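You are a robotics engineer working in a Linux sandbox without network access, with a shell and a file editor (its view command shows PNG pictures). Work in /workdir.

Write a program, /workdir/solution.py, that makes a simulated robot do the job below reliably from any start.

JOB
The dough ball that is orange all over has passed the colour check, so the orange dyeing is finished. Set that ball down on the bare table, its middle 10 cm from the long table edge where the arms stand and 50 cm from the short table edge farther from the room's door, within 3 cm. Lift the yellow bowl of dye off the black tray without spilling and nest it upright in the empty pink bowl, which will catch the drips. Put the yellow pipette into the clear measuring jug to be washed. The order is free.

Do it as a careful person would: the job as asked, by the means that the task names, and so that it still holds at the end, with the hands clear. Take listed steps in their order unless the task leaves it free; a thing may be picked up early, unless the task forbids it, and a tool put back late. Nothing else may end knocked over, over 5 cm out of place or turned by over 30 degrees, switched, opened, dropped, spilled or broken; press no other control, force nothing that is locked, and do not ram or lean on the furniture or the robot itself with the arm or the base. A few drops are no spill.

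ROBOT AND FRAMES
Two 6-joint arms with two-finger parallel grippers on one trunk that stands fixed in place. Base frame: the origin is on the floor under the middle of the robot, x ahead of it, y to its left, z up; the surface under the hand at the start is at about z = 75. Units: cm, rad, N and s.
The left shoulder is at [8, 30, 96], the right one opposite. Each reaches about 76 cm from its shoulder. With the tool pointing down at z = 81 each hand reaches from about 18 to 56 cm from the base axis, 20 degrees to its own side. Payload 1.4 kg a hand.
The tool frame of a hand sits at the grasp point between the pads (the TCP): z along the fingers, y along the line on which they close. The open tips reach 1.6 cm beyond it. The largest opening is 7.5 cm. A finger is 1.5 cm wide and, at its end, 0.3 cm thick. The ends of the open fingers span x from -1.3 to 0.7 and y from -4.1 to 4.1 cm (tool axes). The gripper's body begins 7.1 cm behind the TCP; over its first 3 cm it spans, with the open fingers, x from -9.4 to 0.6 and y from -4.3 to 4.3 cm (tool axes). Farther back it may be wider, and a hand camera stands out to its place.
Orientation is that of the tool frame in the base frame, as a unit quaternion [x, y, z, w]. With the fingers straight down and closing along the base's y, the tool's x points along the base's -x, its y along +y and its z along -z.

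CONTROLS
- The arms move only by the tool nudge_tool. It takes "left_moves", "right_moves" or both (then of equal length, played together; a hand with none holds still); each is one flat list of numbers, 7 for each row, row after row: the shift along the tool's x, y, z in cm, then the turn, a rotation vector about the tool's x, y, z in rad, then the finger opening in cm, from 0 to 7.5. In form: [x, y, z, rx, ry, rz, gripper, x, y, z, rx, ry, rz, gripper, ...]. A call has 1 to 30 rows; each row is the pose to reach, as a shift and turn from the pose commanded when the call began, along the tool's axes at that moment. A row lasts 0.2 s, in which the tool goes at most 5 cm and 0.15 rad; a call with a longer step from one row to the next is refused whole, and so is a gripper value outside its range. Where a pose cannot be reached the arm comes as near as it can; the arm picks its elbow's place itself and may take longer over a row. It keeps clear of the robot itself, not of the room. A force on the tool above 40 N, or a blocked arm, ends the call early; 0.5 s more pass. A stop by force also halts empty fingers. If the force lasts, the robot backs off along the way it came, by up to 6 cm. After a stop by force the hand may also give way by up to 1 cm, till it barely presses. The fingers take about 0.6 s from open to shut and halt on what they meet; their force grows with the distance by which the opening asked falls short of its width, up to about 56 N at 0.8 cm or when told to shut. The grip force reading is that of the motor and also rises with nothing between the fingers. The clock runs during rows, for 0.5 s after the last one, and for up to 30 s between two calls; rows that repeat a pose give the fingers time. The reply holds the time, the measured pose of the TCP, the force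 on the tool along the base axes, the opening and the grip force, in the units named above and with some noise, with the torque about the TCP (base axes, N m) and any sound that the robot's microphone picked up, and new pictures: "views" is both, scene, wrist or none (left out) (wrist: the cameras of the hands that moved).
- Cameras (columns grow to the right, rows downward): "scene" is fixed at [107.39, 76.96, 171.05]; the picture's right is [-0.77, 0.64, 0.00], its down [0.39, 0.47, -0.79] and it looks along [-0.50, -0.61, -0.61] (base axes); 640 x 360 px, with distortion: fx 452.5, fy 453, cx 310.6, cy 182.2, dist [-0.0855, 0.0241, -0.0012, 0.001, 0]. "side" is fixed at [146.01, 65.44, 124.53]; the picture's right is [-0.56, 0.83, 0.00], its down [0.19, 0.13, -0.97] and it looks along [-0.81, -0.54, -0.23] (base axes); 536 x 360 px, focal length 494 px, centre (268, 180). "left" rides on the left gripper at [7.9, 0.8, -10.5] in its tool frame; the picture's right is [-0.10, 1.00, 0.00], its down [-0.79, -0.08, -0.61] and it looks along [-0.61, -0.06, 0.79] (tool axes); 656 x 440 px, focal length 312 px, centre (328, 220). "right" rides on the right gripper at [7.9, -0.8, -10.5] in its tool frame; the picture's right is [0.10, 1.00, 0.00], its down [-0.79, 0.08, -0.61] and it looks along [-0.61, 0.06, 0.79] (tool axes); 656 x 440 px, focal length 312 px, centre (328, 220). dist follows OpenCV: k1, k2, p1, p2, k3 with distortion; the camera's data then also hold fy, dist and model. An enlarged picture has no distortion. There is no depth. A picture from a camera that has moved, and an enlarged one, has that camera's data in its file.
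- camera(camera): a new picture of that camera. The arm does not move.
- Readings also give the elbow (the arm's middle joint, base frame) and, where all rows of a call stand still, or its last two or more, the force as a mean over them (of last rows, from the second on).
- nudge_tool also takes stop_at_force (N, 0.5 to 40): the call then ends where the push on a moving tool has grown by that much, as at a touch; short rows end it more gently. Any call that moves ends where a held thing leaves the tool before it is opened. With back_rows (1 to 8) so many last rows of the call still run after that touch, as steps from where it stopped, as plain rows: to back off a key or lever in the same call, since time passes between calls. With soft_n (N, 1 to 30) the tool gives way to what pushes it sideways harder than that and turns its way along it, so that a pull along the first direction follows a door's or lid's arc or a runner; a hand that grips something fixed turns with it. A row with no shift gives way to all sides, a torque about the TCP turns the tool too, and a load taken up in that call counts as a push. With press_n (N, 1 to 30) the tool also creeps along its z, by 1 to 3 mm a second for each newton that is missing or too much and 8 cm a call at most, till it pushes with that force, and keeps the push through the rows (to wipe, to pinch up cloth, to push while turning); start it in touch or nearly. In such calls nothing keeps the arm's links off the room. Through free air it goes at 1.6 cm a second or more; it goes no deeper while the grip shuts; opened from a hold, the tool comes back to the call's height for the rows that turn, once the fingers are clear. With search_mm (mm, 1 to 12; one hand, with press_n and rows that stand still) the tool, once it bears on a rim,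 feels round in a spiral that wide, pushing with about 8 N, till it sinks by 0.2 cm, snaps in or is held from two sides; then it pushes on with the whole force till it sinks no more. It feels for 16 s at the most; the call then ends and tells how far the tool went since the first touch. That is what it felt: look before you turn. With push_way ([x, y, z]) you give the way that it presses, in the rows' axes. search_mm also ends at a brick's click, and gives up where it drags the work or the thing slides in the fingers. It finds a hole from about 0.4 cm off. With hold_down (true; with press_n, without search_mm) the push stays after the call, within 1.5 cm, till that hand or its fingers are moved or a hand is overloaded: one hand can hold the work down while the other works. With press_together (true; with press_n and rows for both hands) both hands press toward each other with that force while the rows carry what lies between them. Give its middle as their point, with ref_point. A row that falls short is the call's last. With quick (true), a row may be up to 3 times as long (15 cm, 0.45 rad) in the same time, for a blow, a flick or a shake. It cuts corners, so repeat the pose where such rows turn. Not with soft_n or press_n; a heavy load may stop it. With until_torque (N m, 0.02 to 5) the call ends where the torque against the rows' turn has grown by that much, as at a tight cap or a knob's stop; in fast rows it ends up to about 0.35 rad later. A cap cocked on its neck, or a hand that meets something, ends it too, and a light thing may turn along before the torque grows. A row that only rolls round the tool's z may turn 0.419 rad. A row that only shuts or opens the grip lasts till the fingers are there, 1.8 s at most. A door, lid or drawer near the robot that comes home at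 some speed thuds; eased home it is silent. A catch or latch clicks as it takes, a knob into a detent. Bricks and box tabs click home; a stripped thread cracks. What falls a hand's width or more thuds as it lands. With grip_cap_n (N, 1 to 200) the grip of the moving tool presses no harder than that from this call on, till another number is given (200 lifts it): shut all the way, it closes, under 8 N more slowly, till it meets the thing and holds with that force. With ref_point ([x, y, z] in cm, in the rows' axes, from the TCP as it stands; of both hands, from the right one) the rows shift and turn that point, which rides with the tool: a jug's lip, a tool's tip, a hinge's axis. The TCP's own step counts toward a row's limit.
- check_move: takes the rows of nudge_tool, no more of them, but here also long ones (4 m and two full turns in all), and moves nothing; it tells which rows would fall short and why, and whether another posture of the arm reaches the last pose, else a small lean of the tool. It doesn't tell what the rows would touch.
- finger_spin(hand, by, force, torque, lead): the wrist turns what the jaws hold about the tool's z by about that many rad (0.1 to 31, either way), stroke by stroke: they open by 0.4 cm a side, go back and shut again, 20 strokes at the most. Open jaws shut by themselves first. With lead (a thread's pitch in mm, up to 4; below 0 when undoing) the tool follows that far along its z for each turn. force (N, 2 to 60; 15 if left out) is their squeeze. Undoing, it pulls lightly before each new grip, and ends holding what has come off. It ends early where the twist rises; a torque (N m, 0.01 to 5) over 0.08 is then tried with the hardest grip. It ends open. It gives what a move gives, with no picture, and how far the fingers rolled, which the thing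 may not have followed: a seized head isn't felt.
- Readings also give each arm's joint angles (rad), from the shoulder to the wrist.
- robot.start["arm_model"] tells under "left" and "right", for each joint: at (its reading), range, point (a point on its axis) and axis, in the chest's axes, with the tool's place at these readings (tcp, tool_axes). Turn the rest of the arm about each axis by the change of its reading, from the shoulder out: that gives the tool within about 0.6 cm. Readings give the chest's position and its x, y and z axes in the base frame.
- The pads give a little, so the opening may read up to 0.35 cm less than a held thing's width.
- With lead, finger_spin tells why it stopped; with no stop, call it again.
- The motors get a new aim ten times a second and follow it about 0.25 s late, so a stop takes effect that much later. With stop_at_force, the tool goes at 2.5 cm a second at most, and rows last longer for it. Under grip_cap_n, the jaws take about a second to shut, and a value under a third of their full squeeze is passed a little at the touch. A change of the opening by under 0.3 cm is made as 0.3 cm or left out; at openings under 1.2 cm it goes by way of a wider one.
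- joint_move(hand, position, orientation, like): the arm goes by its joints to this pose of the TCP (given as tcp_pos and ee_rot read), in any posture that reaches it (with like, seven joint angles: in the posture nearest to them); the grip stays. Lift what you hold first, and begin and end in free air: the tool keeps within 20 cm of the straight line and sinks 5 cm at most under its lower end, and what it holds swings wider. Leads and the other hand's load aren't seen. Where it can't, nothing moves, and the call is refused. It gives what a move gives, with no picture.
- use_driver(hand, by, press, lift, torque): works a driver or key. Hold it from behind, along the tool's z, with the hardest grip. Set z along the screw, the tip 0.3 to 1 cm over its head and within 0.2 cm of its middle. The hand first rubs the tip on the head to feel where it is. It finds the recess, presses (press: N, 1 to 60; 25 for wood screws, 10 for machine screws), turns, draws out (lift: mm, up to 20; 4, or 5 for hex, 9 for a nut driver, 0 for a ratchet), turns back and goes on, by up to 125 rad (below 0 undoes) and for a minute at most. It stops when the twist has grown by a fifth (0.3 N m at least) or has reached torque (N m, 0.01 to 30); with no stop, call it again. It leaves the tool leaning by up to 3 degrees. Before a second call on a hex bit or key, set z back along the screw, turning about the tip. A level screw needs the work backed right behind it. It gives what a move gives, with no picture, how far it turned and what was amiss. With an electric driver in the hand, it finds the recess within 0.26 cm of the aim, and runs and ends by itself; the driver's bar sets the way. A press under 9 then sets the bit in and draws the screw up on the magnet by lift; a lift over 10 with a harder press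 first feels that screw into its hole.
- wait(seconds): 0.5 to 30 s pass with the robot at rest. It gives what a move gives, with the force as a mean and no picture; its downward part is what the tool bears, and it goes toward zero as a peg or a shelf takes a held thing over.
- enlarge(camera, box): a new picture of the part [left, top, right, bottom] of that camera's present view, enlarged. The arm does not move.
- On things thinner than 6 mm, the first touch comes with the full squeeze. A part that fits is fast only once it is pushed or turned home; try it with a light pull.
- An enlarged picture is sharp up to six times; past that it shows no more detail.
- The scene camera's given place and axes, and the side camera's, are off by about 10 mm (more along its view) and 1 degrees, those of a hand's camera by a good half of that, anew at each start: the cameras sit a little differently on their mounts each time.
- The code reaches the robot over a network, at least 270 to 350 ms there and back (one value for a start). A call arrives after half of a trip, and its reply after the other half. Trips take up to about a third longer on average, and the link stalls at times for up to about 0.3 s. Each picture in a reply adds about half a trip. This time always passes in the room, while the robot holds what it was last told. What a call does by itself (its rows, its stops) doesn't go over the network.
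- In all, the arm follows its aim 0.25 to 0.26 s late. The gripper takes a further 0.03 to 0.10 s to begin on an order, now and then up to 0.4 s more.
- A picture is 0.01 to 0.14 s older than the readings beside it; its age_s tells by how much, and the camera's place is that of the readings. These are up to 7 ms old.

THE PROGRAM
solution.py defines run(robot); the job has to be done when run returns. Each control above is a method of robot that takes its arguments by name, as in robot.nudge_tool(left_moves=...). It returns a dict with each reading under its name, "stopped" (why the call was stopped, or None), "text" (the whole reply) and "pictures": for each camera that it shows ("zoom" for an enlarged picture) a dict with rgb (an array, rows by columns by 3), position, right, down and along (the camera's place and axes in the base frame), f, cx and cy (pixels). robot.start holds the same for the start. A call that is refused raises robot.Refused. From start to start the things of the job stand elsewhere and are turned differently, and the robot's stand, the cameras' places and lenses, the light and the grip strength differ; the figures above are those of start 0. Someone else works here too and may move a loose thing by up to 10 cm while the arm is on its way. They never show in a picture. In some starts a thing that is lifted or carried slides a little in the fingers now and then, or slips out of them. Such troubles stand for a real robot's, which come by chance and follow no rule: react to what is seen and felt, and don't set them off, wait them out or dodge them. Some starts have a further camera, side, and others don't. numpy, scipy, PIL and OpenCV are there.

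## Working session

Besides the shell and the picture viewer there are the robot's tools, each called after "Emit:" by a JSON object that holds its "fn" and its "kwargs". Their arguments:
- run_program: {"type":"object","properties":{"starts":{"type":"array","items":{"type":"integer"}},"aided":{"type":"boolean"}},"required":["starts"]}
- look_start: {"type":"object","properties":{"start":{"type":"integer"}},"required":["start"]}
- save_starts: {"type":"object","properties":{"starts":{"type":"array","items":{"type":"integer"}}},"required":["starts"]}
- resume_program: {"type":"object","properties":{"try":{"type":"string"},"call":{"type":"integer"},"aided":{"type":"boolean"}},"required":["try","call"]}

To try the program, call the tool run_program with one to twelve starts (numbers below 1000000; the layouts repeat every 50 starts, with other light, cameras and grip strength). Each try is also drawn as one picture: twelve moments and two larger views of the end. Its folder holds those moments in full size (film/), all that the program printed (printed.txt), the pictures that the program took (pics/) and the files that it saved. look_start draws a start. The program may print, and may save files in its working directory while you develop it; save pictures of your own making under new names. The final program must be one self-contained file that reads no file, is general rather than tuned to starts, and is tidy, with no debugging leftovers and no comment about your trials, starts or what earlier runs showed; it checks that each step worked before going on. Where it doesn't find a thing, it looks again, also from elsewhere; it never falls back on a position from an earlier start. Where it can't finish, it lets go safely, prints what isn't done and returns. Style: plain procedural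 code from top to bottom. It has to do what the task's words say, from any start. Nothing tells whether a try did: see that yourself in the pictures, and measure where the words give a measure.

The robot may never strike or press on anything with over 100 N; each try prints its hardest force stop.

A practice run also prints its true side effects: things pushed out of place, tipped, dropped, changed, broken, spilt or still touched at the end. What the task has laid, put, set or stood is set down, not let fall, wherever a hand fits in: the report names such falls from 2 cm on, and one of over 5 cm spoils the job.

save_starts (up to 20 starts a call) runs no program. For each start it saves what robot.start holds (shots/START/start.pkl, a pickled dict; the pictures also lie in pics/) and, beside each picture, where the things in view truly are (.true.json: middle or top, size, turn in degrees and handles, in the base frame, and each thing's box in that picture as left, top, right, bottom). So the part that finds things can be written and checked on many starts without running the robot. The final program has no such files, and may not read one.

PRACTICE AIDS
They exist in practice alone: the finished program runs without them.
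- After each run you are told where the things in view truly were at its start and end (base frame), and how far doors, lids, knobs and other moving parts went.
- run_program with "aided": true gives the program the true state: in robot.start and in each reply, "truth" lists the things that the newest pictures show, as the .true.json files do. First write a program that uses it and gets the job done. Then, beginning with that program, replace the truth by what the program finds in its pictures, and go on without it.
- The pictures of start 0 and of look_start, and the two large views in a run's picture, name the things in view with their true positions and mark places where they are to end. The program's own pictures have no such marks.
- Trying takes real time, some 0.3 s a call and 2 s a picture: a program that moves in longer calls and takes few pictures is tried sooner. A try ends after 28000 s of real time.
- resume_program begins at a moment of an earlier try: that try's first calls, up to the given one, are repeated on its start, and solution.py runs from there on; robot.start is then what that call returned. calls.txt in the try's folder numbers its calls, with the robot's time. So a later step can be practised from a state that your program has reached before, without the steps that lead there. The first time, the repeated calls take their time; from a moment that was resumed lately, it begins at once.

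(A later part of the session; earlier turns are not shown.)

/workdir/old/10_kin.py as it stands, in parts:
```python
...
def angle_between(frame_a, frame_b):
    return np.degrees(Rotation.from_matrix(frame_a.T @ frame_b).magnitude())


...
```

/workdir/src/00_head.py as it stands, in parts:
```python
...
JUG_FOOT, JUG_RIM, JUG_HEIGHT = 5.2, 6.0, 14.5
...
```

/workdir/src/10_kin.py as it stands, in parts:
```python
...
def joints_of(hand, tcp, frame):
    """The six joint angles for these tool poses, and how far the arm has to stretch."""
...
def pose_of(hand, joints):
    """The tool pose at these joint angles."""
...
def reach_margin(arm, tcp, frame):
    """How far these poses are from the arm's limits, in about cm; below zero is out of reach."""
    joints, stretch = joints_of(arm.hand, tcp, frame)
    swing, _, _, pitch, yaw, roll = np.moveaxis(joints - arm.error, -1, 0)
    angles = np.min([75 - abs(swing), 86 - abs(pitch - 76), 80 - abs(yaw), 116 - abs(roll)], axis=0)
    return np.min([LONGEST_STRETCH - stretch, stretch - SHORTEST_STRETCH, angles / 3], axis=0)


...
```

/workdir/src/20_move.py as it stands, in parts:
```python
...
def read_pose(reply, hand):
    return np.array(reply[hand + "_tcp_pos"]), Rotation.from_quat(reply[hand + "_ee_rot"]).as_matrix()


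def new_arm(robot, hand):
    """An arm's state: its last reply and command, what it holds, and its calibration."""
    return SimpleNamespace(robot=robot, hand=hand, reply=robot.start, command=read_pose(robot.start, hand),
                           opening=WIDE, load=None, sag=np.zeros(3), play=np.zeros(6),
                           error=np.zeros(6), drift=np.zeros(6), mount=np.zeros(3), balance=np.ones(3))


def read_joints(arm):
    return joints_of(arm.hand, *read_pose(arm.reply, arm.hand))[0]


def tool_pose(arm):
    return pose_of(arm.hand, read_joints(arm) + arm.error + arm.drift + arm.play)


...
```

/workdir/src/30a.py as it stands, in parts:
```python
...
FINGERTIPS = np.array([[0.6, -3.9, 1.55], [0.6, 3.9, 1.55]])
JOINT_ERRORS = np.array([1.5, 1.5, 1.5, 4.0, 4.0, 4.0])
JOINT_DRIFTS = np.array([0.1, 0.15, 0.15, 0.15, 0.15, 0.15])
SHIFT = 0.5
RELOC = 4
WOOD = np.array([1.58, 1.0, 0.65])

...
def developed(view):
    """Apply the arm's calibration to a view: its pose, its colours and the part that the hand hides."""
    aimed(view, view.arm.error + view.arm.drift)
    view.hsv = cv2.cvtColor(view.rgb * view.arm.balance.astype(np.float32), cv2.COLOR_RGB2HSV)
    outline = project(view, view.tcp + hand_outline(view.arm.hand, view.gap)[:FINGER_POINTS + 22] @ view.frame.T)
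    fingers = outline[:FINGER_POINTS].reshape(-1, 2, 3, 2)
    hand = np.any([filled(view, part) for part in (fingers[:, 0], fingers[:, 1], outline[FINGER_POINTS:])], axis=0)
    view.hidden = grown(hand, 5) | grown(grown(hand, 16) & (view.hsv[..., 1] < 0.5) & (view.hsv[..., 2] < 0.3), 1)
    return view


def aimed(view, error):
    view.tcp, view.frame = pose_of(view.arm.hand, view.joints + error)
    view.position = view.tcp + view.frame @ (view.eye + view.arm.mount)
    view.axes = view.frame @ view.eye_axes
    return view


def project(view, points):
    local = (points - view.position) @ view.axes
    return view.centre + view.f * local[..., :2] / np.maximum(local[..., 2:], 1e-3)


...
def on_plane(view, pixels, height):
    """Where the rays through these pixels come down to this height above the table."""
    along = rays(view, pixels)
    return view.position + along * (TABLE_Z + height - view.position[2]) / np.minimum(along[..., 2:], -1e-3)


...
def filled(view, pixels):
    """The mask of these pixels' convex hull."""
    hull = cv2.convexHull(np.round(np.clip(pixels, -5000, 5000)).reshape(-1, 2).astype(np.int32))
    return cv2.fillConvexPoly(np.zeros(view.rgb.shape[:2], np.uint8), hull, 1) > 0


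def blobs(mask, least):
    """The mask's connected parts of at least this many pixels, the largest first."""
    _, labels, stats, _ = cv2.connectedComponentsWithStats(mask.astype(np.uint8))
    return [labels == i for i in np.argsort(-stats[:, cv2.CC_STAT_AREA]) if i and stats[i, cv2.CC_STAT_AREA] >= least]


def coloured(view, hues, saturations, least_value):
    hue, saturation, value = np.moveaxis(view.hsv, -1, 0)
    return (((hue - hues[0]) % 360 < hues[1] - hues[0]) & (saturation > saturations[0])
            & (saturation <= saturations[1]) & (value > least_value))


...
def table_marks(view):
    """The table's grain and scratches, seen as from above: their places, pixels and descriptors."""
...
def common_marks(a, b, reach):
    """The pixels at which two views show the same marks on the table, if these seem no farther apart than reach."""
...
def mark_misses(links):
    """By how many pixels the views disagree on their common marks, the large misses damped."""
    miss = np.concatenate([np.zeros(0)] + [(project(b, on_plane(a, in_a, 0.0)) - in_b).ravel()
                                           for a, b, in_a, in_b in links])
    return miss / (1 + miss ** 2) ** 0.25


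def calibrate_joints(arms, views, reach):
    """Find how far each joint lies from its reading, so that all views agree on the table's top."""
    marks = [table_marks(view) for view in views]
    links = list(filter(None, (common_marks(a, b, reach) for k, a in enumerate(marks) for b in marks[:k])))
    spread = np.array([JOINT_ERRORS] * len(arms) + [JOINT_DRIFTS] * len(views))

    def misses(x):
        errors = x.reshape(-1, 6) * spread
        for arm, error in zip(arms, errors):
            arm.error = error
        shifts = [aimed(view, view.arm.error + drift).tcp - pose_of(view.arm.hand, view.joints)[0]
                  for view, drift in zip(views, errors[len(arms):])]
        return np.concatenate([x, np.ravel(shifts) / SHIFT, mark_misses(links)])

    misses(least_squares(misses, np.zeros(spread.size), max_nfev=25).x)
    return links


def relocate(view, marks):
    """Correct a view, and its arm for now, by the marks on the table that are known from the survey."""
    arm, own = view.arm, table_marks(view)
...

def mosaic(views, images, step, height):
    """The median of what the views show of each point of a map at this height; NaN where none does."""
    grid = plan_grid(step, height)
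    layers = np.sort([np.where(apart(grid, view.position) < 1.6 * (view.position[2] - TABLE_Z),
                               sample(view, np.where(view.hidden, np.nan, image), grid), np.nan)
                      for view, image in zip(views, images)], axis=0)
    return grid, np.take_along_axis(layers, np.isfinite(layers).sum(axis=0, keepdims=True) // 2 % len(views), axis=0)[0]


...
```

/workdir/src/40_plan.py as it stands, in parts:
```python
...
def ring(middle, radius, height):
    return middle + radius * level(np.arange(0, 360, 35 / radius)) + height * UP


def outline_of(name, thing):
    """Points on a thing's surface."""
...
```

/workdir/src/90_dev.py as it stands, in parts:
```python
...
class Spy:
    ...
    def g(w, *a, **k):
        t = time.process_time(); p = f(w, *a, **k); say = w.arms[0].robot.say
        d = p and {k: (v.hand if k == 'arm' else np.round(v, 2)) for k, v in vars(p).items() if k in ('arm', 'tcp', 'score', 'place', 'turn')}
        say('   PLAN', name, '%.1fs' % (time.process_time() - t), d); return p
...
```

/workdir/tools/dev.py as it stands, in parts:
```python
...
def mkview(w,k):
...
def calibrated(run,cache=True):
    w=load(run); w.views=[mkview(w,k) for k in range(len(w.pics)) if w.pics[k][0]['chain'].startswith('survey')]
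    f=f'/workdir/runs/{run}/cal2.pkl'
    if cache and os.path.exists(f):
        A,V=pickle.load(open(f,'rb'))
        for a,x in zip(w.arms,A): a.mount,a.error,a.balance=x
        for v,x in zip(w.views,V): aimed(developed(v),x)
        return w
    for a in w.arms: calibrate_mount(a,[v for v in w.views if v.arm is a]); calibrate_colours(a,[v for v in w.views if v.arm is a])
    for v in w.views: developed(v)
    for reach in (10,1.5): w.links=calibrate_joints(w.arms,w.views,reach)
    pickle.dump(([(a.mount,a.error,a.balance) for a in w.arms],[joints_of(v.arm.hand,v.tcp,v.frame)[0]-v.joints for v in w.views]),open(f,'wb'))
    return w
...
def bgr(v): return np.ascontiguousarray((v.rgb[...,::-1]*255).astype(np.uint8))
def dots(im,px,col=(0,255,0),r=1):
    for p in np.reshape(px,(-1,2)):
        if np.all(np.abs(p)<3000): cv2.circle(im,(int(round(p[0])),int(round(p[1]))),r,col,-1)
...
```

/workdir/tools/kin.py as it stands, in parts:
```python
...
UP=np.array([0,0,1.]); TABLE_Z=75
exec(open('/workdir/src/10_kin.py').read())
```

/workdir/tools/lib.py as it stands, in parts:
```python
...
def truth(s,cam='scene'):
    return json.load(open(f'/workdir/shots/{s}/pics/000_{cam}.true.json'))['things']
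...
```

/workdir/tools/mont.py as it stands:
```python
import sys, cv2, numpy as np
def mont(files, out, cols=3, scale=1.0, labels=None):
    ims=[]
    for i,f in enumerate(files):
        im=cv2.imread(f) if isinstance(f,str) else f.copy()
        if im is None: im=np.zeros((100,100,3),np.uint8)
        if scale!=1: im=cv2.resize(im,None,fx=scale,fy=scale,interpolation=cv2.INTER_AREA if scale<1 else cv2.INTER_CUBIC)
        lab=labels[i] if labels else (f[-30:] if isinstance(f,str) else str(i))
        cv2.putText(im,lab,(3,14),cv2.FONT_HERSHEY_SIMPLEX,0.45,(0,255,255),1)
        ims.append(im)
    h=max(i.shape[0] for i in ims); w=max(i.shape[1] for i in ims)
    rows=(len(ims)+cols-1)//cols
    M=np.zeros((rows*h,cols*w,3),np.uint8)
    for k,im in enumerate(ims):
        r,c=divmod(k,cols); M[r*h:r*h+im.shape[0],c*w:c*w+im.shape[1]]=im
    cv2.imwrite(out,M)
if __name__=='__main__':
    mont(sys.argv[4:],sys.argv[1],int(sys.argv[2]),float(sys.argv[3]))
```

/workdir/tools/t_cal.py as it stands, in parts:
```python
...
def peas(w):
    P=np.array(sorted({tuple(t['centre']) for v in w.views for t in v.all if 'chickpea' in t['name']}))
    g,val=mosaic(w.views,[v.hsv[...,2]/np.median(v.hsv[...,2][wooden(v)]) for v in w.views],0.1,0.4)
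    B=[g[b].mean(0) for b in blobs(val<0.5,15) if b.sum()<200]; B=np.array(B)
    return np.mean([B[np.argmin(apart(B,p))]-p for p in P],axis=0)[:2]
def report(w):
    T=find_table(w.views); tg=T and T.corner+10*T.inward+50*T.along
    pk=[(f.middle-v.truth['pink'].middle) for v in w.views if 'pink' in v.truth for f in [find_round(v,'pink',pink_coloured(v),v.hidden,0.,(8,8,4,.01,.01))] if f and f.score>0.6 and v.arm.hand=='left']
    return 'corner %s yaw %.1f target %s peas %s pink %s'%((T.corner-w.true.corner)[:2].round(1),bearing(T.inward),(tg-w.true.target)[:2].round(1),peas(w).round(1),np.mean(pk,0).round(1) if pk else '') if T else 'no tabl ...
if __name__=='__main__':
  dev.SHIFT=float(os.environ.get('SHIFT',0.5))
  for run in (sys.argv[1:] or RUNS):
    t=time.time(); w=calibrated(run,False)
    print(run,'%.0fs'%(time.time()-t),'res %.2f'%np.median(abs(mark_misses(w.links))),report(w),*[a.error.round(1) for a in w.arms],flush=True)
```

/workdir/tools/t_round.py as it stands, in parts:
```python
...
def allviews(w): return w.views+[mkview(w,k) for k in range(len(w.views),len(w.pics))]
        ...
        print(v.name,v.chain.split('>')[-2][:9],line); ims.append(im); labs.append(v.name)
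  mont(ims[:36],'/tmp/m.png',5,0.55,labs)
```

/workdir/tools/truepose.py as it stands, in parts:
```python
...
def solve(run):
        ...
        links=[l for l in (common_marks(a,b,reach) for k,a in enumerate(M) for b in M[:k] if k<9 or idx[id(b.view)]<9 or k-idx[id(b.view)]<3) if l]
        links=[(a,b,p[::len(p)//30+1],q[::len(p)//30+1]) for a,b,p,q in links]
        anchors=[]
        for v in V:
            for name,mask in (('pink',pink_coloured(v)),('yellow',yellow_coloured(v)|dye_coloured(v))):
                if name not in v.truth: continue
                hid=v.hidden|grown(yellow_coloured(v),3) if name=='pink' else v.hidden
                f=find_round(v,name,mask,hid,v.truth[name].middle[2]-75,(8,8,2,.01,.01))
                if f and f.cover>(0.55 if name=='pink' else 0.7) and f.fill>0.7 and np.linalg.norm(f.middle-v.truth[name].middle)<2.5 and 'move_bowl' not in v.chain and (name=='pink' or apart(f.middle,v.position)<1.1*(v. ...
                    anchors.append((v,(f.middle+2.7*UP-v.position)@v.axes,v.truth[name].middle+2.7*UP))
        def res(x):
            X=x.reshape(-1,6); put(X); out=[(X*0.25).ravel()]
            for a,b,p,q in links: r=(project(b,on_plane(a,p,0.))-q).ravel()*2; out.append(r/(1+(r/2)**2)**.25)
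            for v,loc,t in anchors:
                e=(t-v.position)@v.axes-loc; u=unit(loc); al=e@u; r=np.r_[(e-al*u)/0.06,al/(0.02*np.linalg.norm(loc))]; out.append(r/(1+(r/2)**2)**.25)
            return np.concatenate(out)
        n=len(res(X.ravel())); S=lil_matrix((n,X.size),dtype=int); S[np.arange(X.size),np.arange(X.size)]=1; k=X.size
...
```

```bash
cd /workdir/tools && cat > t_model.py <<'EOF'
from dev import *
from t_round import allviews
from t_cal import report
def gn(res,x,n=10):
    for it in range(n):
        r=res(x); J=np.column_stack([(res(x+1e-3*e)-r)/1e-3 for e in np.eye(len(x))]); W=1/(1+(r/(6 if it<3 else 1.5))**2); W[:len(x)+6]=1; x=x-np.linalg.solve(J.T@(W[:,None]*J),J.T@(W*r))
    return x,res(x)
for run in sys.argv[1:]:
    w=calibrated(run); V=w.views+[v for v in allviews(w)[9:] if 'move_bowl' not in v.chain]
    M=[table_marks(v) for v in V]; links=list(filter(None,(common_marks(a,b,3.0) for k,a in enumerate(M) for b in M[:min(k,9)])))
    links=[(a,b,p[::len(p)//12+1],q[::len(p)//12+1]) for a,b,p,q in links]
    job=np.concatenate([np.full(p.size,'survey' not in a.chain and 'look_at' not in a.chain) for a,b,p,q in links])
    for model in ('J','JC','JCB','JCT','JCG','JCBG','JCS','JCBGS'):
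        def pose(h,q,a):
            dq=a[:6]*JOINT_ERRORS
            if 'G' in model:
                up,fo,li=np.radians(np.cumsum(q[1:4])); r3=np.sin(li); r2=np.cos(fo)+0.4*r3; r1=np.cos(up)+0.6*r2
                dq=dq-np.array([0,a[12]*(r1-0.8),a[13]*(r2-1),a[14]*(r3-.2),0,0])
            if 'S' in model: dq=dq+a[15:21]*0.02*(q-[0,70,-70,10,0,0])
            p,R=pose_of(h,q+dq)
            if 'B' in model: p=p+a[9:12]*1.5
            if 'T' in model: p=p+R@a[9:12]*1.5
            if 'C' in model: R=R@Rotation.from_rotvec(a[6:9]*0.01).as_matrix()
            return p,R
        def res(x):
            A=x.reshape(2,21); ref=[]
            for v in V:
                v.tcp,v.frame=pose(v.arm.hand,v.joints,A[w.arms.index(v.arm)]); v.position=v.tcp+v.frame@(v.eye+v.arm.mount); v.axes=v.frame@v.eye_axes
            for arm,a in zip(w.arms,A):
                p0=read_pose(arm.robot.start,arm.hand); ref.append((pose(arm.hand,joints_of(arm.hand,*p0)[0],a)[0]-p0[0])/0.3)
            return np.concatenate([x,*ref]+[(project(b,on_plane(a,p,0.))-q).ravel() for a,b,p,q in links])
        x,r=gn(res,np.zeros(42)); A=x.reshape(2,21); m=abs(r[48:])
        print(run[4:],model.ljust(6),'%.2f job %.2f'%(np.median(m[~job]),np.median(m[job])),*(A[:,:6]*JOINT_ERRORS).round(1),'ref',(r[42:48]*.3).round(1),*(['B',*(A[:,9:12]*1.5).round(1)] if 'B' in model or 'T' in model else []),*(['G',*A[:,12:15].round(1)] if 'G' in model else []),*(['S',*(A[:,15:]*2).round(1)] if 'S' in model else []),flush=True)
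        if model in('JC','JCB','JCBG'): print('      ',re.sub('peas .*? pink','pink',report(w)))
EOF
export OMP_NUM_THREADS=1; python3 t_model.py 007_start0 008_start9 > /tmp/a.txt 2>&1 & python3 t_model.py 008_start27 008_start18 > /tmp/b.txt 2>&1; wait; cat /tmp/a.txt /tmp/b.txt | sed 's/  */ /g'
```

```text
start0 J 0.78 job 0.99 [-0.8 -0.4 0.9 -2.5 0.8 0.9] [-1.5 -1. 1.5 -5.2 2.5 0.3] ref [-0.6 -0.1 0.3 -1.5 -0.1 0.4]
start0 JC 0.67 job 0.63 [-1. -0.7 1. -3.1 0.8 1.7] [-1.5 -1.1 1.1 -5.7 2.7 0.1] ref [-0.8 -0.2 0.2 -1.9 -0.1 0.3]
 corner [-2.2 -0.3] yaw -0.8 target [-1.5 -0.5] pink [-0.6 -0.3 -0.7]
start0 JCB 0.67 job 0.63 [-0.1 -0.9 0.6 -2.3 0.8 2. ] [-0.6 -1.2 0.9 -5.2 2.7 -0.4] ref [-0. 0. 0.4 -0.1 0. 0.4] B [ 0.7 -0.3 0.5] [ 1.8 -0.4 0.3]
 corner [ 0.3 -0.1] yaw 0.1 target [ 0.2 -0.1] pink [ 0.2 0.1 -0.6]
start0 JCT 0.58 job 0.63 [-1.2 -1.1 0.2 -2. 0.7 0.7] [-1.6 -1.2 0.6 -4.9 2.6 0.3] ref [-0.7 -0.2 0.3 -1.9 -0.1 0.4] B [-0.1 0.2 -0.6] [ 0.1 0. -0.3]
start0 JCG 0.60 job 0.59 [-1.1 0.2 -0.2 -2.2 0.7 1.9] [-1.4 -0.3 0.2 -5. 2.6 0.2] ref [-1. -0.3 0.2 -2. 0. 0.4] G [0.6 0.4 0.1] [ 0.5 1.2 -0.2]
start0 JCBG 0.59 job 0.63 [-0.1 -0. -0.4 -1.7 0.7 2. ] [-0.4 -0.2 -0.2 -4.5 2.6 -0.2] ref [-0. -0. 0.3 -0.1 0.1 0.4] B [ 0.9 -0.3 0.3] [ 1.9 -0.4 0.2] G [0.5 0.2 0.2] [ 0.5 0.8 -0.1]
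 corner [ 0.3 -0.3] yaw 0.1 target [ 0.2 -0.3] pink [ 0.3 0. -0.6]
start0 JCS 0.56 job 0.67 [-0.9 0.3 -0.3 -2. 0.7 1.9] [-1.2 -0.2 0.2 -4.5 2.2 1.1] ref [-1. -0.2 0.2 -1.8 0. 0.3] S [ 0.1 0.9 -0.2 -0.7 1.1 0.3] [-0.2 1.1 -0. -0.7 -2.3 0.1]
start0 JCBGS 0.56 job 0.64 [-0.2 0.2 0. -2.3 0.6 2. ] [-0.5 0.5 -0.2 -4.6 2.2 0.9] ref [-0. -0. 0.3 -0.1 0. 0.4] B [ 0.9 -0.3 0.1] [ 1.9 -0.4 -0.2] G [ 0.4 0. -0.2] [-0.1 1.6 -0.3] S [ 0.1 0.4 0.1 -0.6 -0.1 0.3] [ 0.3 1.9 0.1 -0.4 -1.9 -0.2]
start9 J 0.80 job 0.96 [-0.9 -1.2 2.9 2.2 0. -4.6] [-1.2 -0.2 0.8 1.3 -0.5 0.5] ref [ 2.3 -0.9 0.2 0.9 -0.8 0.1]
start9 JC 0.66 job 0.73 [-1.4 -1.4 2.6 1.6 1. -4.7] [-1.1 -0.2 0.7 0.5 -0.2 0.6] ref [ 1.9 -0.9 -0. 0.6 -0.7 0.1]
 corner [ 0.1 -0.6] yaw -1.0 target [ 1. -0.8] pink [ 1.9 -0.9 -0.5]
start9 JCB 0.55 job 0.54 [-0.4 -1.3 1.1 2.8 -0.6 -4.8] [ 0.1 -0.9 0.2 1.9 -0. -1. ] ref [ 0. 0. 0.1 0.1 -0.1 0.4] B [-1.6 0.8 0.6] [-0.7 -0. 1. ]
 corner [ 0.4 -0.3] yaw -0.0 target [ 0.4 -0.3] pink [ 0.3 0.2 -0.4]
start9 JCT 0.61 job 0.59 [-1.3 -1.6 2.5 4.3 -0. -5.1] [-1. -0.8 0.5 2. -0.5 0.4] ref [ 1.6 -0.8 -0.2 1. -0.4 0.3] B [ 1.3 0.5 -0.2] [ 0. 0.3 -0.8]
start9 JCG 0.60 job 0.57 [-1.1 0.9 -0.6 4.2 0.7 -4.6] [-1.1 1.3 -1. 2.1 0.6 0.6] ref [ 1.7 -0.9 -0.2 0.5 -0.4 0.1] G [ 0.9 -2.5 2.5] [ 1. 0.5 -0.4]
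start9 JCBG 0.51 job 0.51 [-0.2 0.7 -0.2 3.9 -0.4 -4.8] [ 0.1 -0.4 -0.2 2.1 0.2 0.1] ref [ 0.1 -0. -0. 0. 0. 0.4] B [-1.6 0.5 0. ] [-0.7 -0.1 0.8] G [0.8 0.4 1. ] [0.2 0.6 0.1]
 corner [ 0.5 -0.2] yaw 0.2 target [ 0.3 -0.2] pink [ 0.2 0.1 -0.6]
start9 JCS 0.50 job 0.55 [-1. 1.3 -1.8 4.1 -0.1 -4.7] [-0.8 1.4 -1.5 2.2 -0.1 1.6] ref [ 1. -1. -0.1 0.3 -0.4 0.1] S [ 0.2 -0.4 -2.1 -2.3 0.8 0.2] [ 0.4 0.9 -0.8 -1.1 -2.7 -0.5]
start9 JCBGS 0.49 job 0.51 [-0.2 0.7 0.3 3.9 -0.4 -4.8] [ 0.2 -0. -0.9 2.8 -0.1 0.5] ref [ 0.1 0. -0. 0. -0. 0.4] B [-1.8 0.7 -0.2] [-0.7 -0.2 1. ] G [0.6 0.5 0.4] [0.4 0.8 0.9] S [-0.4 0.5 -0. -0.9 0.4 0.1] [ 0.1 0.6 0.6 1.1 -0.9 -0.5]
start27 J 0.86 job 1.18 [-0.1 -1.3 1.3 -3.2 -1. 3.5] [ 0.5 -0.3 0.6 -4.1 -2.9 5.3] ref [-0.8 -0.1 0. -1.4 -0.2 0.4]
start27 JC 0.68 job 0.75 [-0.4 -1.1 1.5 -3.7 -1.3 5.5] [ 0.7 -0.5 0.6 -4.6 -3.2 1.3] ref [-0.9 -0.2 0.2 -1.7 -0.4 0.3]
 corner [-2. -1.7] yaw -0.6 target [-1.5 -1.8] pink [-0.9 -0.3 -0.5]
start27 JCB 0.65 job 0.64 [ 0. -1.3 1.1 -3.2 -1.1 4.9] [ 1.3 -1.1 0.2 -3.6 -3.1 0. ] ref [ 0. 0.2 0.3 -0.1 -0.2 0.5] B [0.9 0.1 0.3] [ 1.4 -0. 0.7]
 corner [-0. -1.5] yaw -0.0 target [-0. -1.5] pink [ 0. 0.1 -0.4]
start27 JCT 0.64 job 0.57 [-0.4 -1.2 1.1 -3.3 -1. 3.1] [ 0.6 -0.6 0.2 -3.5 -3.1 5.3] ref [-0.9 -0.1 0.2 -1.6 -0.3 0.5] B [-0. 0.2 -0.3] [ 0.1 -0.2 -0.5]
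start27 JCG 0.61 job 0.52 [-0.5 -0.6 0.9 -3.3 -1. 4.6] [ 0.6 0.7 -0.8 -3.4 -2.9 3.6] ref [-1. -0.2 0.2 -1.7 -0.2 0.3] G [ 0.5 2.3 -0.4] [ 0.6 -0.1 0.9]
start27 JCBG 0.59 job 0.51 [-0. -0.6 0.5 -2.9 -0.8 4.3] [ 1.1 -0.2 -0.5 -3.2 -2.9 2.9] ref [-0. 0.1 0.3 -0.1 -0.1 0.4] B [ 1. -0. 0.2] [ 1.4 -0.1 0.4] G [ 0.5 2.3 -0.5] [0.3 0. 1. ]
 corner [-0. -1.8] yaw -0.0 target [-0. -1.8] pink [ 0. -0. -0.4]
start27 JCS 0.58 job 0.50 [-0.3 -0.9 0.9 -3.5 -1. 3.6] [ 0.7 -0. 0.2 -3.9 -2.9 2.8] ref [-1. -0.2 0.2 -1.5 -0.2 0.4] S [-0.2 -0.7 -0.8 -1.1 -1.9 0.1] [-0.1 0.1 -0.6 -1.7 -0.8 0.3]
start27 JCBGS 0.58 job 0.47 [-0. -0.3 0.6 -3.7 -0.7 3.8] [ 1. -0.2 -0.5 -3.2 -3. 3.1] ref [-0. -0. 0.2 -0.1 0. 0.4] B [ 1.3 -0.1 -0.1] [1.5 0.1 0.3] G [ 1.2 1. -0.9] [-0.3 0.4 0.8] S [ 0.1 -2.3 -0.9 -1.4 -1.8 0.4] [-0. 0.7 -0.4 -0.6 -0.8 0.3]
start18 J 0.86 job 1.44 [-1.5 0.2 0.8 2. 2.2 -2.9] [-1.3 -0.3 0.9 -1.5 -0.9 1.8] ref [ 1.3 -0.5 0.3 -0.1 -0.9 0.3]
start18 JC 0.58 job 0.70 [-2.1 -0.3 0.9 0.6 2.6 -1.9] [-0.9 -0.4 0.9 -2.8 -1. 0.9] ref [ 0.7 -0.7 0.1 -0.8 -0.7 0.3]
 corner [-1.4 -1. ] yaw -1.3 target [-0.3 -1.3] pink [ 1. -1.1 -0.6]
start18 JCB 0.51 job 0.56 [-0.7 -0.7 0.6 1.3 2.6 -1. ] [ 0.2 -1.2 0.5 -1.7 -0.9 0.8] ref [ 0. -0. 0.2 -0. 0. 0.6] B [-0.7 -0.3 0.5] [0.6 0.1 0.9]
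 corner [ 0.2 -0.4] yaw -0.0 target [ 0.2 -0.4] pink [ 0.5 -0.1 -0.5]
start18 JCT 0.52 job 0.52 [-2. -0.3 0.2 1.7 2.4 -3.1] [-1.1 -0.7 0.5 -1.5 -1. 1.9] ref [ 0.8 -0.7 0.4 -0.6 -0.7 0.5] B [-0.1 0. -0.6] [ 0.1 0. -0.6]
start18 JCG 0.54 job 0.56 [-2. 1.3 -0.8 2. 2.4 -3.3] [-0.9 0.9 -0.5 -1.6 -0.7 1.1] ref [ 0.6 -0.7 0.2 -0.9 -0.7 0.3] G [0.7 1.1 0.2] [ 0.8 0.1 -0.4]
start18 JCBG 0.49 job 0.53 [-0.6 0.5 -0.6 2.3 2.5 -2.6] [ 0.3 -0.2 -0.3 -1.2 -0.7 1. ] ref [ 0. -0. 0.3 -0. 0. 0.5] B [-0.7 -0.2 0.5] [0.7 0. 0.7] G [0.5 0.4 0.6] [ 0.5 -0. -0.1]
 corner [ 0.2 -0.5] yaw -0.0 target [ 0.2 -0.5] pink [ 0.5 -0.1 -0.5]
start18 JCS 0.48 job 0.49 [-1.8 0.5 0.6 0.8 2.2 -2.7] [-1.1 0.6 0.4 -2. -1. 2. ] ref [ 0.7 -0.6 0.4 -0.6 -0.8 0.5] S [ 0.3 1.5 0.6 -0.6 -0.7 0.2] [ 0.3 1.6 0.4 -1. -1.9 -0.2]
start18 JCBGS 0.47 job 0.47 [-0.6 -0.3 0.1 2.1 2.4 -2.7] [ 0.2 0.7 -0.4 -1.2 -1. 1.6] ref [ 0. 0.1 0.4 -0. -0.1 0.6] B [-1. -0. 0.9] [ 0.7 -0.1 0.3] G [0.5 0.4 1.8] [ 0.4 0.3 -0. ] S [-0. 0.6 1.3 1.8 -0.5 -0. ] [ 0.3 1.2 0.5 -0.1 -1.7 -0.2]
```

```bash
cd /workdir && python3 - <<'EOF'
s=open('src/10_kin.py').read()
s=s.replace('joints, stretch = joints_of(arm.hand, tcp, frame)\n    swing','joints, stretch = joints_of(arm.hand, tcp - arm.shift, frame)\n    swing')
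open('src/10_kin.py','w').write(s)
s=open('src/20_move.py').read()
s=s.replace("error=np.zeros(6), drift=np.zeros(6), mount","error=np.zeros(6), shift=np.zeros(3), mount")
s=s.replace('''def tool_pose(arm):
    return pose_of(arm.hand, read_joints(arm) + arm.error + arm.drift + arm.play)
''','''def true_pose(arm, joints):
    """Where the tool really is when the motors read these angles."""
    tcp, frame = pose_of(arm.hand, joints + arm.error)
    return tcp + arm.shift, frame


def tool_pose(arm):
    return true_pose(arm, read_joints(arm) + arm.play)
''')
open('src/20_move.py','w').write(s)
s=open('src/30a.py').read()
s=s.replace("aimed(view, view.arm.error + view.arm.drift)","aimed(view)")
s=s.replace("def aimed(view, error):\n    view.tcp, view.frame = pose_of(view.arm.hand, view.joints + error)","def aimed(view, drift=0.0):\n    view.tcp, view.frame = true_pose(view.arm, view.joints + drift)")
a=s.index('def calibrate_joints'); b=s.index('def mosaic')
s=s[:a]+'''def calibrate_joints(arms, views, reach):
    """Find how far each joint lies from its reading, so that all views agree on the table's top."""
    marks = [table_marks(view) for view in views]
    links = list(filter(None, (common_marks(a, b, reach) for k, a in enumerate(marks) for b in marks[:k])))

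    def misses(x):
        errors, drifts = x[:9 * len(arms)].reshape(-1, 9), x[9 * len(arms):].reshape(-1, 6)
        for arm, error in zip(arms, errors):
            start = read_pose(arm.robot.start, arm.hand)
            arm.error = error[:6] * JOINT_ERRORS
            arm.shift = start[0] - pose_of(arm.hand, joints_of(arm.hand, *start)[0] + arm.error)[0] + SHIFT * error[6:]
        for view, drift in zip(views, drifts):
            aimed(view, drift * JOINT_DRIFTS)
        return np.concatenate([x, mark_misses(links)])

    misses(least_squares(misses, np.zeros(9 * len(arms) + 6 * len(views)), max_nfev=25).x)
    return links


'''+s[b:]
s=s.replace('SHIFT = 0.5\nRELOC = 4\n','SHIFT = 0.2\n').replace('[1.5, 1.5, 1.5, 4.0, 4.0, 4.0]','[0.8, 0.8, 0.8, 4.0, 4.0, 4.0]')
open('src/30a.py','w').write(s)
s=open('tools/dev.py').read()
s=s.replace("a.mount,a.error,a.balance=x","a.mount,a.error,a.balance,a.shift=x").replace("(a.mount,a.error,a.balance) for","(a.mount,a.error,a.balance,a.shift) for").replace("joints_of(v.arm.hand,v.tcp,v.frame)[0]-v.joints for","joints_of(v.arm.hand,v.tcp-v.arm.shift,v.frame)[0]-v.joints-v.arm.error for")
open('tools/dev.py','w').write(s)
s=open('tools/t_cal.py').read()
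s=s.replace("B=[g[b].mean(0) for b in blobs(val<0.5,15) if b.sum()<200]; B=np.array(B)","B=[g[b].mean(0) for b in blobs(val<0.72,10) if b.sum()<250]; B=np.array(B)").replace("np.mean([B[","np.median([B[")
s=s.replace("*[a.error.round(1) for a in w.arms],flush=True)","*[a.error.round(1) for a in w.arms],'\\n       ',reloc(w),flush=True)").replace("'SHIFT',0.5","'SHIFT',0.2")
s=s.replace("if __name__","""def reloc(w):
    M=[table_marks(v) for v in w.views]; out=''
    for k in range(len(w.views),len(w.pics)):
        v=mkview(w,k)
        if 'close_in' not in v.chain and 'move_ball' not in v.chain: continue
        own=table_marks(v); links=list(filter(None,(common_marks(m,own,2.5) for m in M)))
        if sum(len(l[2]) for l in links)<40: continue
        p,f=v.tcp,v.frame
        def res(x): aimed(v,x*0.7); return np.r_[x,mark_misses(links)/len(links)**.5]
        res(least_squares(res,np.zeros(6)).x); out+=' %s%s%.1f'%(v.arm.hand[0],(v.tcp-p).round(1),angle_between(f,v.frame))
    return re.sub(' +',' ',out)
if __name__""")
open('tools/t_cal.py','w').write(s)
EOF
cd tools; export OMP_NUM_THREADS=1; python3 t_cal.py 007_start0 007_start6 008_start11 008_start18 008_start2 > /tmp/a.txt 2>&1 & python3 t_cal.py 008_start25 008_start27 008_start30 008_start5 008_start9 > /tmp/b.txt 2>&1; wait; cat /tmp/a.txt /tmp/b.txt
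```

```text
007_start0 13s res 0.34 corner [0.7 0.1] yaw 0.2 target [0.5 0.1] peas [-0.  0.] pink [ 0.6 -0.1 -0.7] [ 0.1 -0.4  0.1 -1.1  0.9  1. ] [-0.7 -0.  -0.4 -3.8  2.5  0.2] 
         l[ 0.1 -0.1 -0.1]0.3 l[0.2 0.2 0.2]0.4 r[-0.1 -0.3 -0.5]1.0 l[-0.1 -0.3 -0. ]0.3
007_start6 11s res 0.29 corner [0.2 0.2] yaw -0.0 target [0.2 0.2] peas [-0.2  0. ] pink [ 0.3 -0.1 -0.6] [-0.8  0.1 -0.3  0.4  1.7  0.1] [ 0.8 -0.1  0.3 -2.7 -2.3  0.5] 
         l[0. 0.2 0. ]0.4 l[-0. 0.3 0.2]0.4 r[-0.1 -0.2 -0.1]0.6 r[-0.1 -0.4 -0.1]0.6 r[-0.1 -0.2 -0.3]0.7 r[-0.1 -0.1 0. ]0.4 r[-0.1 -0. -0.1]0.3
008_start11 11s res 0.36 corner [ 0.2 -1.3] yaw -0.0 target [ 0.2 -1.3] peas [-0.3  0.1] pink [ 0.1 -0.2 -0.6] [ 0.1  0.1  0.5 -1.2 -0.3  0.2] [-0.5  0.3  0.   2.   0.5  2.3] 
         r[-0.1 -0.3 -0.2]0.6 r[-0.1 -0.3 -0.1]0.7 l[-0.2 0. 0. ]0.4 l[-0.1 0.1 -0. ]0.3 r[-0.3 -0.2 -0.1]0.7 r[-0.4 -0.4 -0.2]0.9 r[-0.1 -0.3 -0.4]0.9 r[-0.3 -0.1 -0.1]0.4 r[-0.2 -0. -0.1]0.3 l[-0.2 0.1 0.1]1.0 l[-0.2 0.2 -0. ]0.9
008_start18 12s res 0.33 corner [0.2 0.1] yaw -0.0 target [0.2 0.1] peas [-0.2 -0.1] pink [ 0.4 -0.2 -0.6] [-0.6 -0.1 -0.   3.   2.3 -3.2] [ 0.2  0.4  0.2 -1.3 -1.2  2. ] 
         l[-0.1 0.1 0. ]0.5 r[-0.1 -0.2 -0.2]0.9 r[-0.3 -0.2 -0.2]0.8 l[-0. 0.3 -0.2]0.7 r[-0.2 -0.3 -0. ]0.6 r[-0.3 -0.3 -0. ]0.9 r[-0.3 -0.3 -0.2]1.0 r[-0.2 -0.1 -0. ]0.3 r[-0.1 -0.1 -0.1]0.4
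008_start2 11s res 0.32 corner [0.2 0.1] yaw -0.0 target [0.2 0.1] peas [-0.1  0.1] pink [ 0.3 -0.1 -0.5] [ 0.2 -0.1  0.6 -1.9 -0.6  4.2] [-0.2 -0.4  0.1 -0.   0.7 -1.5] 
         l[ 0. 0.3 -0.2]0.7 l[ 0. 0.5 -0.1]0.6 r[ 0.1 -0.1 -0. ]0.3
008_start25 11s res 0.27 corner [0.6 0.2] yaw 0.3 target [0.3 0.2] peas [-0.3  0.1] pink [ 0.1 -0.2 -0.7] [ 0.   0.2 -0.1 -0.5 -0.3  4.2] [ 0.  -0.4 -0.2 -1.2 -0.3  2.3] 
         l[-0.1 0.1 0. ]0.3 r[-0.2 -0.4 -0.4]1.3
008_start27 12s res 0.33 corner [ 0.1 -0.5] yaw -0.2 target [ 0.3 -0.6] peas [-0. -0.] pink [ 0.4 -0.2 -0.6] [-0.  -0.5  0.2 -2.  -0.6  3.3] [ 0.6 -0.   0.1 -3.6 -2.8  5.2] 
         r[0.1 0.1 0.1]0.5 r[0.1 0. 0.2]0.3 r[0.2 0.2 0.1]0.6 r[0.2 0.1 0.1]0.6 l[ 0.1 0.3 -0.1]0.7 l[ 0.1 0.3 -0.2]0.8 r[-0.1 -0.2 0.1]0.3 r[-0.2 -0.1 0. ]0.4 r[-0.1 -0.3 -0.1]0.5 r[-0.1 0. 0.1]0.2 r[-0.2 0. -0. ]0.3 l[-0. 0.3 0.1]0.4 l[ 0. 0.4 -0. ]0.4
008_start30 11s res 0.28 corner [0.4 0.2] yaw -0.0 target [0.4 0.2] peas [-0.1  0. ] pink [ 0.3  0.  -0.3] [-0.4  0.1  0.4 -4.1  1.6 -0.4] [-0.2  0.2 -0.2 -0.1  0.3  1.1] 
         l[ 0.1 0.2 -0. ]0.6 l[ 0.1 0.3 -0. ]1.0
008_start5 11s res 0.31 corner [ 0.5 -0.8] yaw 0.2 target [ 0.3 -0.8] peas [-0.2  0.1] pink [ 0.2 -0.1 -0.3] [-0.6 -0.1  0.2  1.9  3.1  0.1] [-0.  -0.3  0.2 -1.1  1.   4.8] 
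         r[ 0.1 -0.1 -0. ]0.2 r[ 0.1 -0.1 -0. ]0.4 r[ 0. 0.1 -0.3]0.3 r[ 0.1 -0. -0.2]0.4 l[-0.1 0.3 -0.3]0.9 r[ 0. -0.3 -0.1]0.8 r[ 0. -0.3 -0. ]0.6 r[-0. -0.4 -0.1]0.5 r[ 0. -0. 0.1]0.3 r[-0. -0.2 0. ]0.1
008_start9 12s res 0.31 corner [ 0.4 -0.2] yaw -0.0 target [ 0.4 -0.2] peas [0.  0.1] pink [ 0.3  0.1 -0.4] [-0.1  0.3  0.5  4.1 -0.  -4.6] [ 0.3 -0.1 -0.   2.  -0.7  0.8] 
         r[ 0. 0. -0.1]0.4 r[ 0.1 -0.1 -0.2]0.5 r[ 0. -0.2 0. ]0.1 r[ 0.1 -0.1 0.1]0.3 r[0. 0. 0.]0.2 r[ 0.1 -0.1 0. ]0.1 r[ 0. -0.2 -0. ]0.1 l[-0.3 0.1 -0.2]1.1 l[-0.2 0.1 0. ]0.7
```

```bash
cd /workdir/tools && python3 - <<'EOF'
from dev import *
from t_round import allviews
ims=[]
for run in ('007_start0','008_start18','008_start5','008_start11'):
    w=calibrated(run); V=[v for v in allviews(w) if 'ball' in v.truth and ('move_ball' in v.chain and 'close_in' in v.chain or 'do_ball>look' in v.chain)][:3]+[w.views[2]]
    for v in V:
        c=project(v,v.truth['ball'].middle); r=1.7*v.f*2.55/np.linalg.norm(v.truth['ball'].middle-v.position)
        A=np.array([[70/r,0,70-c[0]*70/r],[0,70/r,70-c[1]*70/r]]); cut=lambda im: cv2.warpAffine(im,A,(140,140))
        im=bgr(v); m=np.zeros_like(im); m[coloured(v,(27,45),(0.45,1.1),0.05)]=(0,130,0); m[coloured(v,(20,45),(0.8,1.1),0.05)]+=np.array((0,0,200),np.uint8); m[coloured(v,(39,62),(0.45,1.1),0.1)]+=np.array((255,0,0),np.uint8)
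        cv2.drawContours(m,cv2.findContours(filled(v,project(v,outline_of('ball',v.truth['ball']))).astype(np.uint8),0,1)[0],-1,(255,255,255),1)
        ims.append(np.hstack([cut(im),cut(m)]))
mont(ims,'/tmp/m.png',4,1.4)
EOF
```

```text
(no output)
```

View /tmp/m.png

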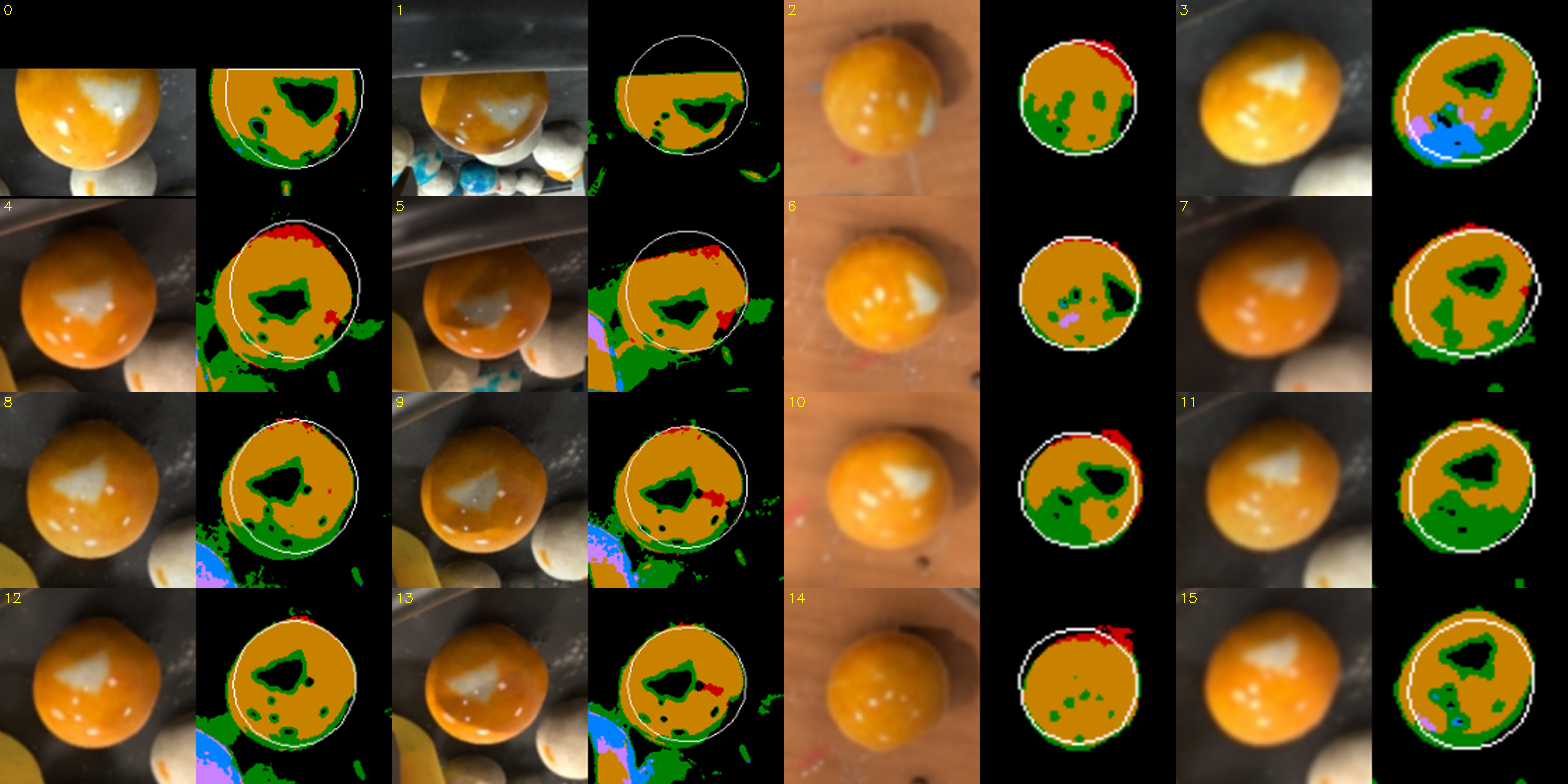

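```bash
cd /workdir/tools && python3 - <<'EOF'
from dev import *
from t_round import allviews
ims=[]
for run in ('007_start0','008_start18','008_start5','008_start30'):
    w=calibrated(run); A=allviews(w); V=[A[7],A[8]]+[v for v in A if 'wash_pipette>look_at' in v.chain][-2:]
    for v in V:
        t=v.truth.get('jug',w.true.things['jug']); px=project(v,outline_of('jug',t)); c=(px.min(0)+px.max(0))/2; r=0.65*np.ptp(px,axis=0).max()
        M=np.array([[100/r,0,100-c[0]*100/r],[0,100/r,100-c[1]*100/r]]); cut=lambda im: cv2.warpAffine(im,M,(200,200))
        im=bgr(v); m=np.dstack([np.clip(v.hsv[...,1]*350,0,255)]*3).astype(np.uint8); m[coloured(v,(30,70),(0.22,1),0.15)]=(0,255,255)
        dots(m,project(v,np.vstack([ring(t.middle,JUG_FOOT,0),ring(t.middle,JUG_RIM,JUG_HEIGHT)]))[::2],(0,0,255),1)
        ims.append(np.hstack([cut(im),cut(m)]))
mont(ims,'/tmp/m.png',4,1.1)
EOF
```

```text
(no output)
```

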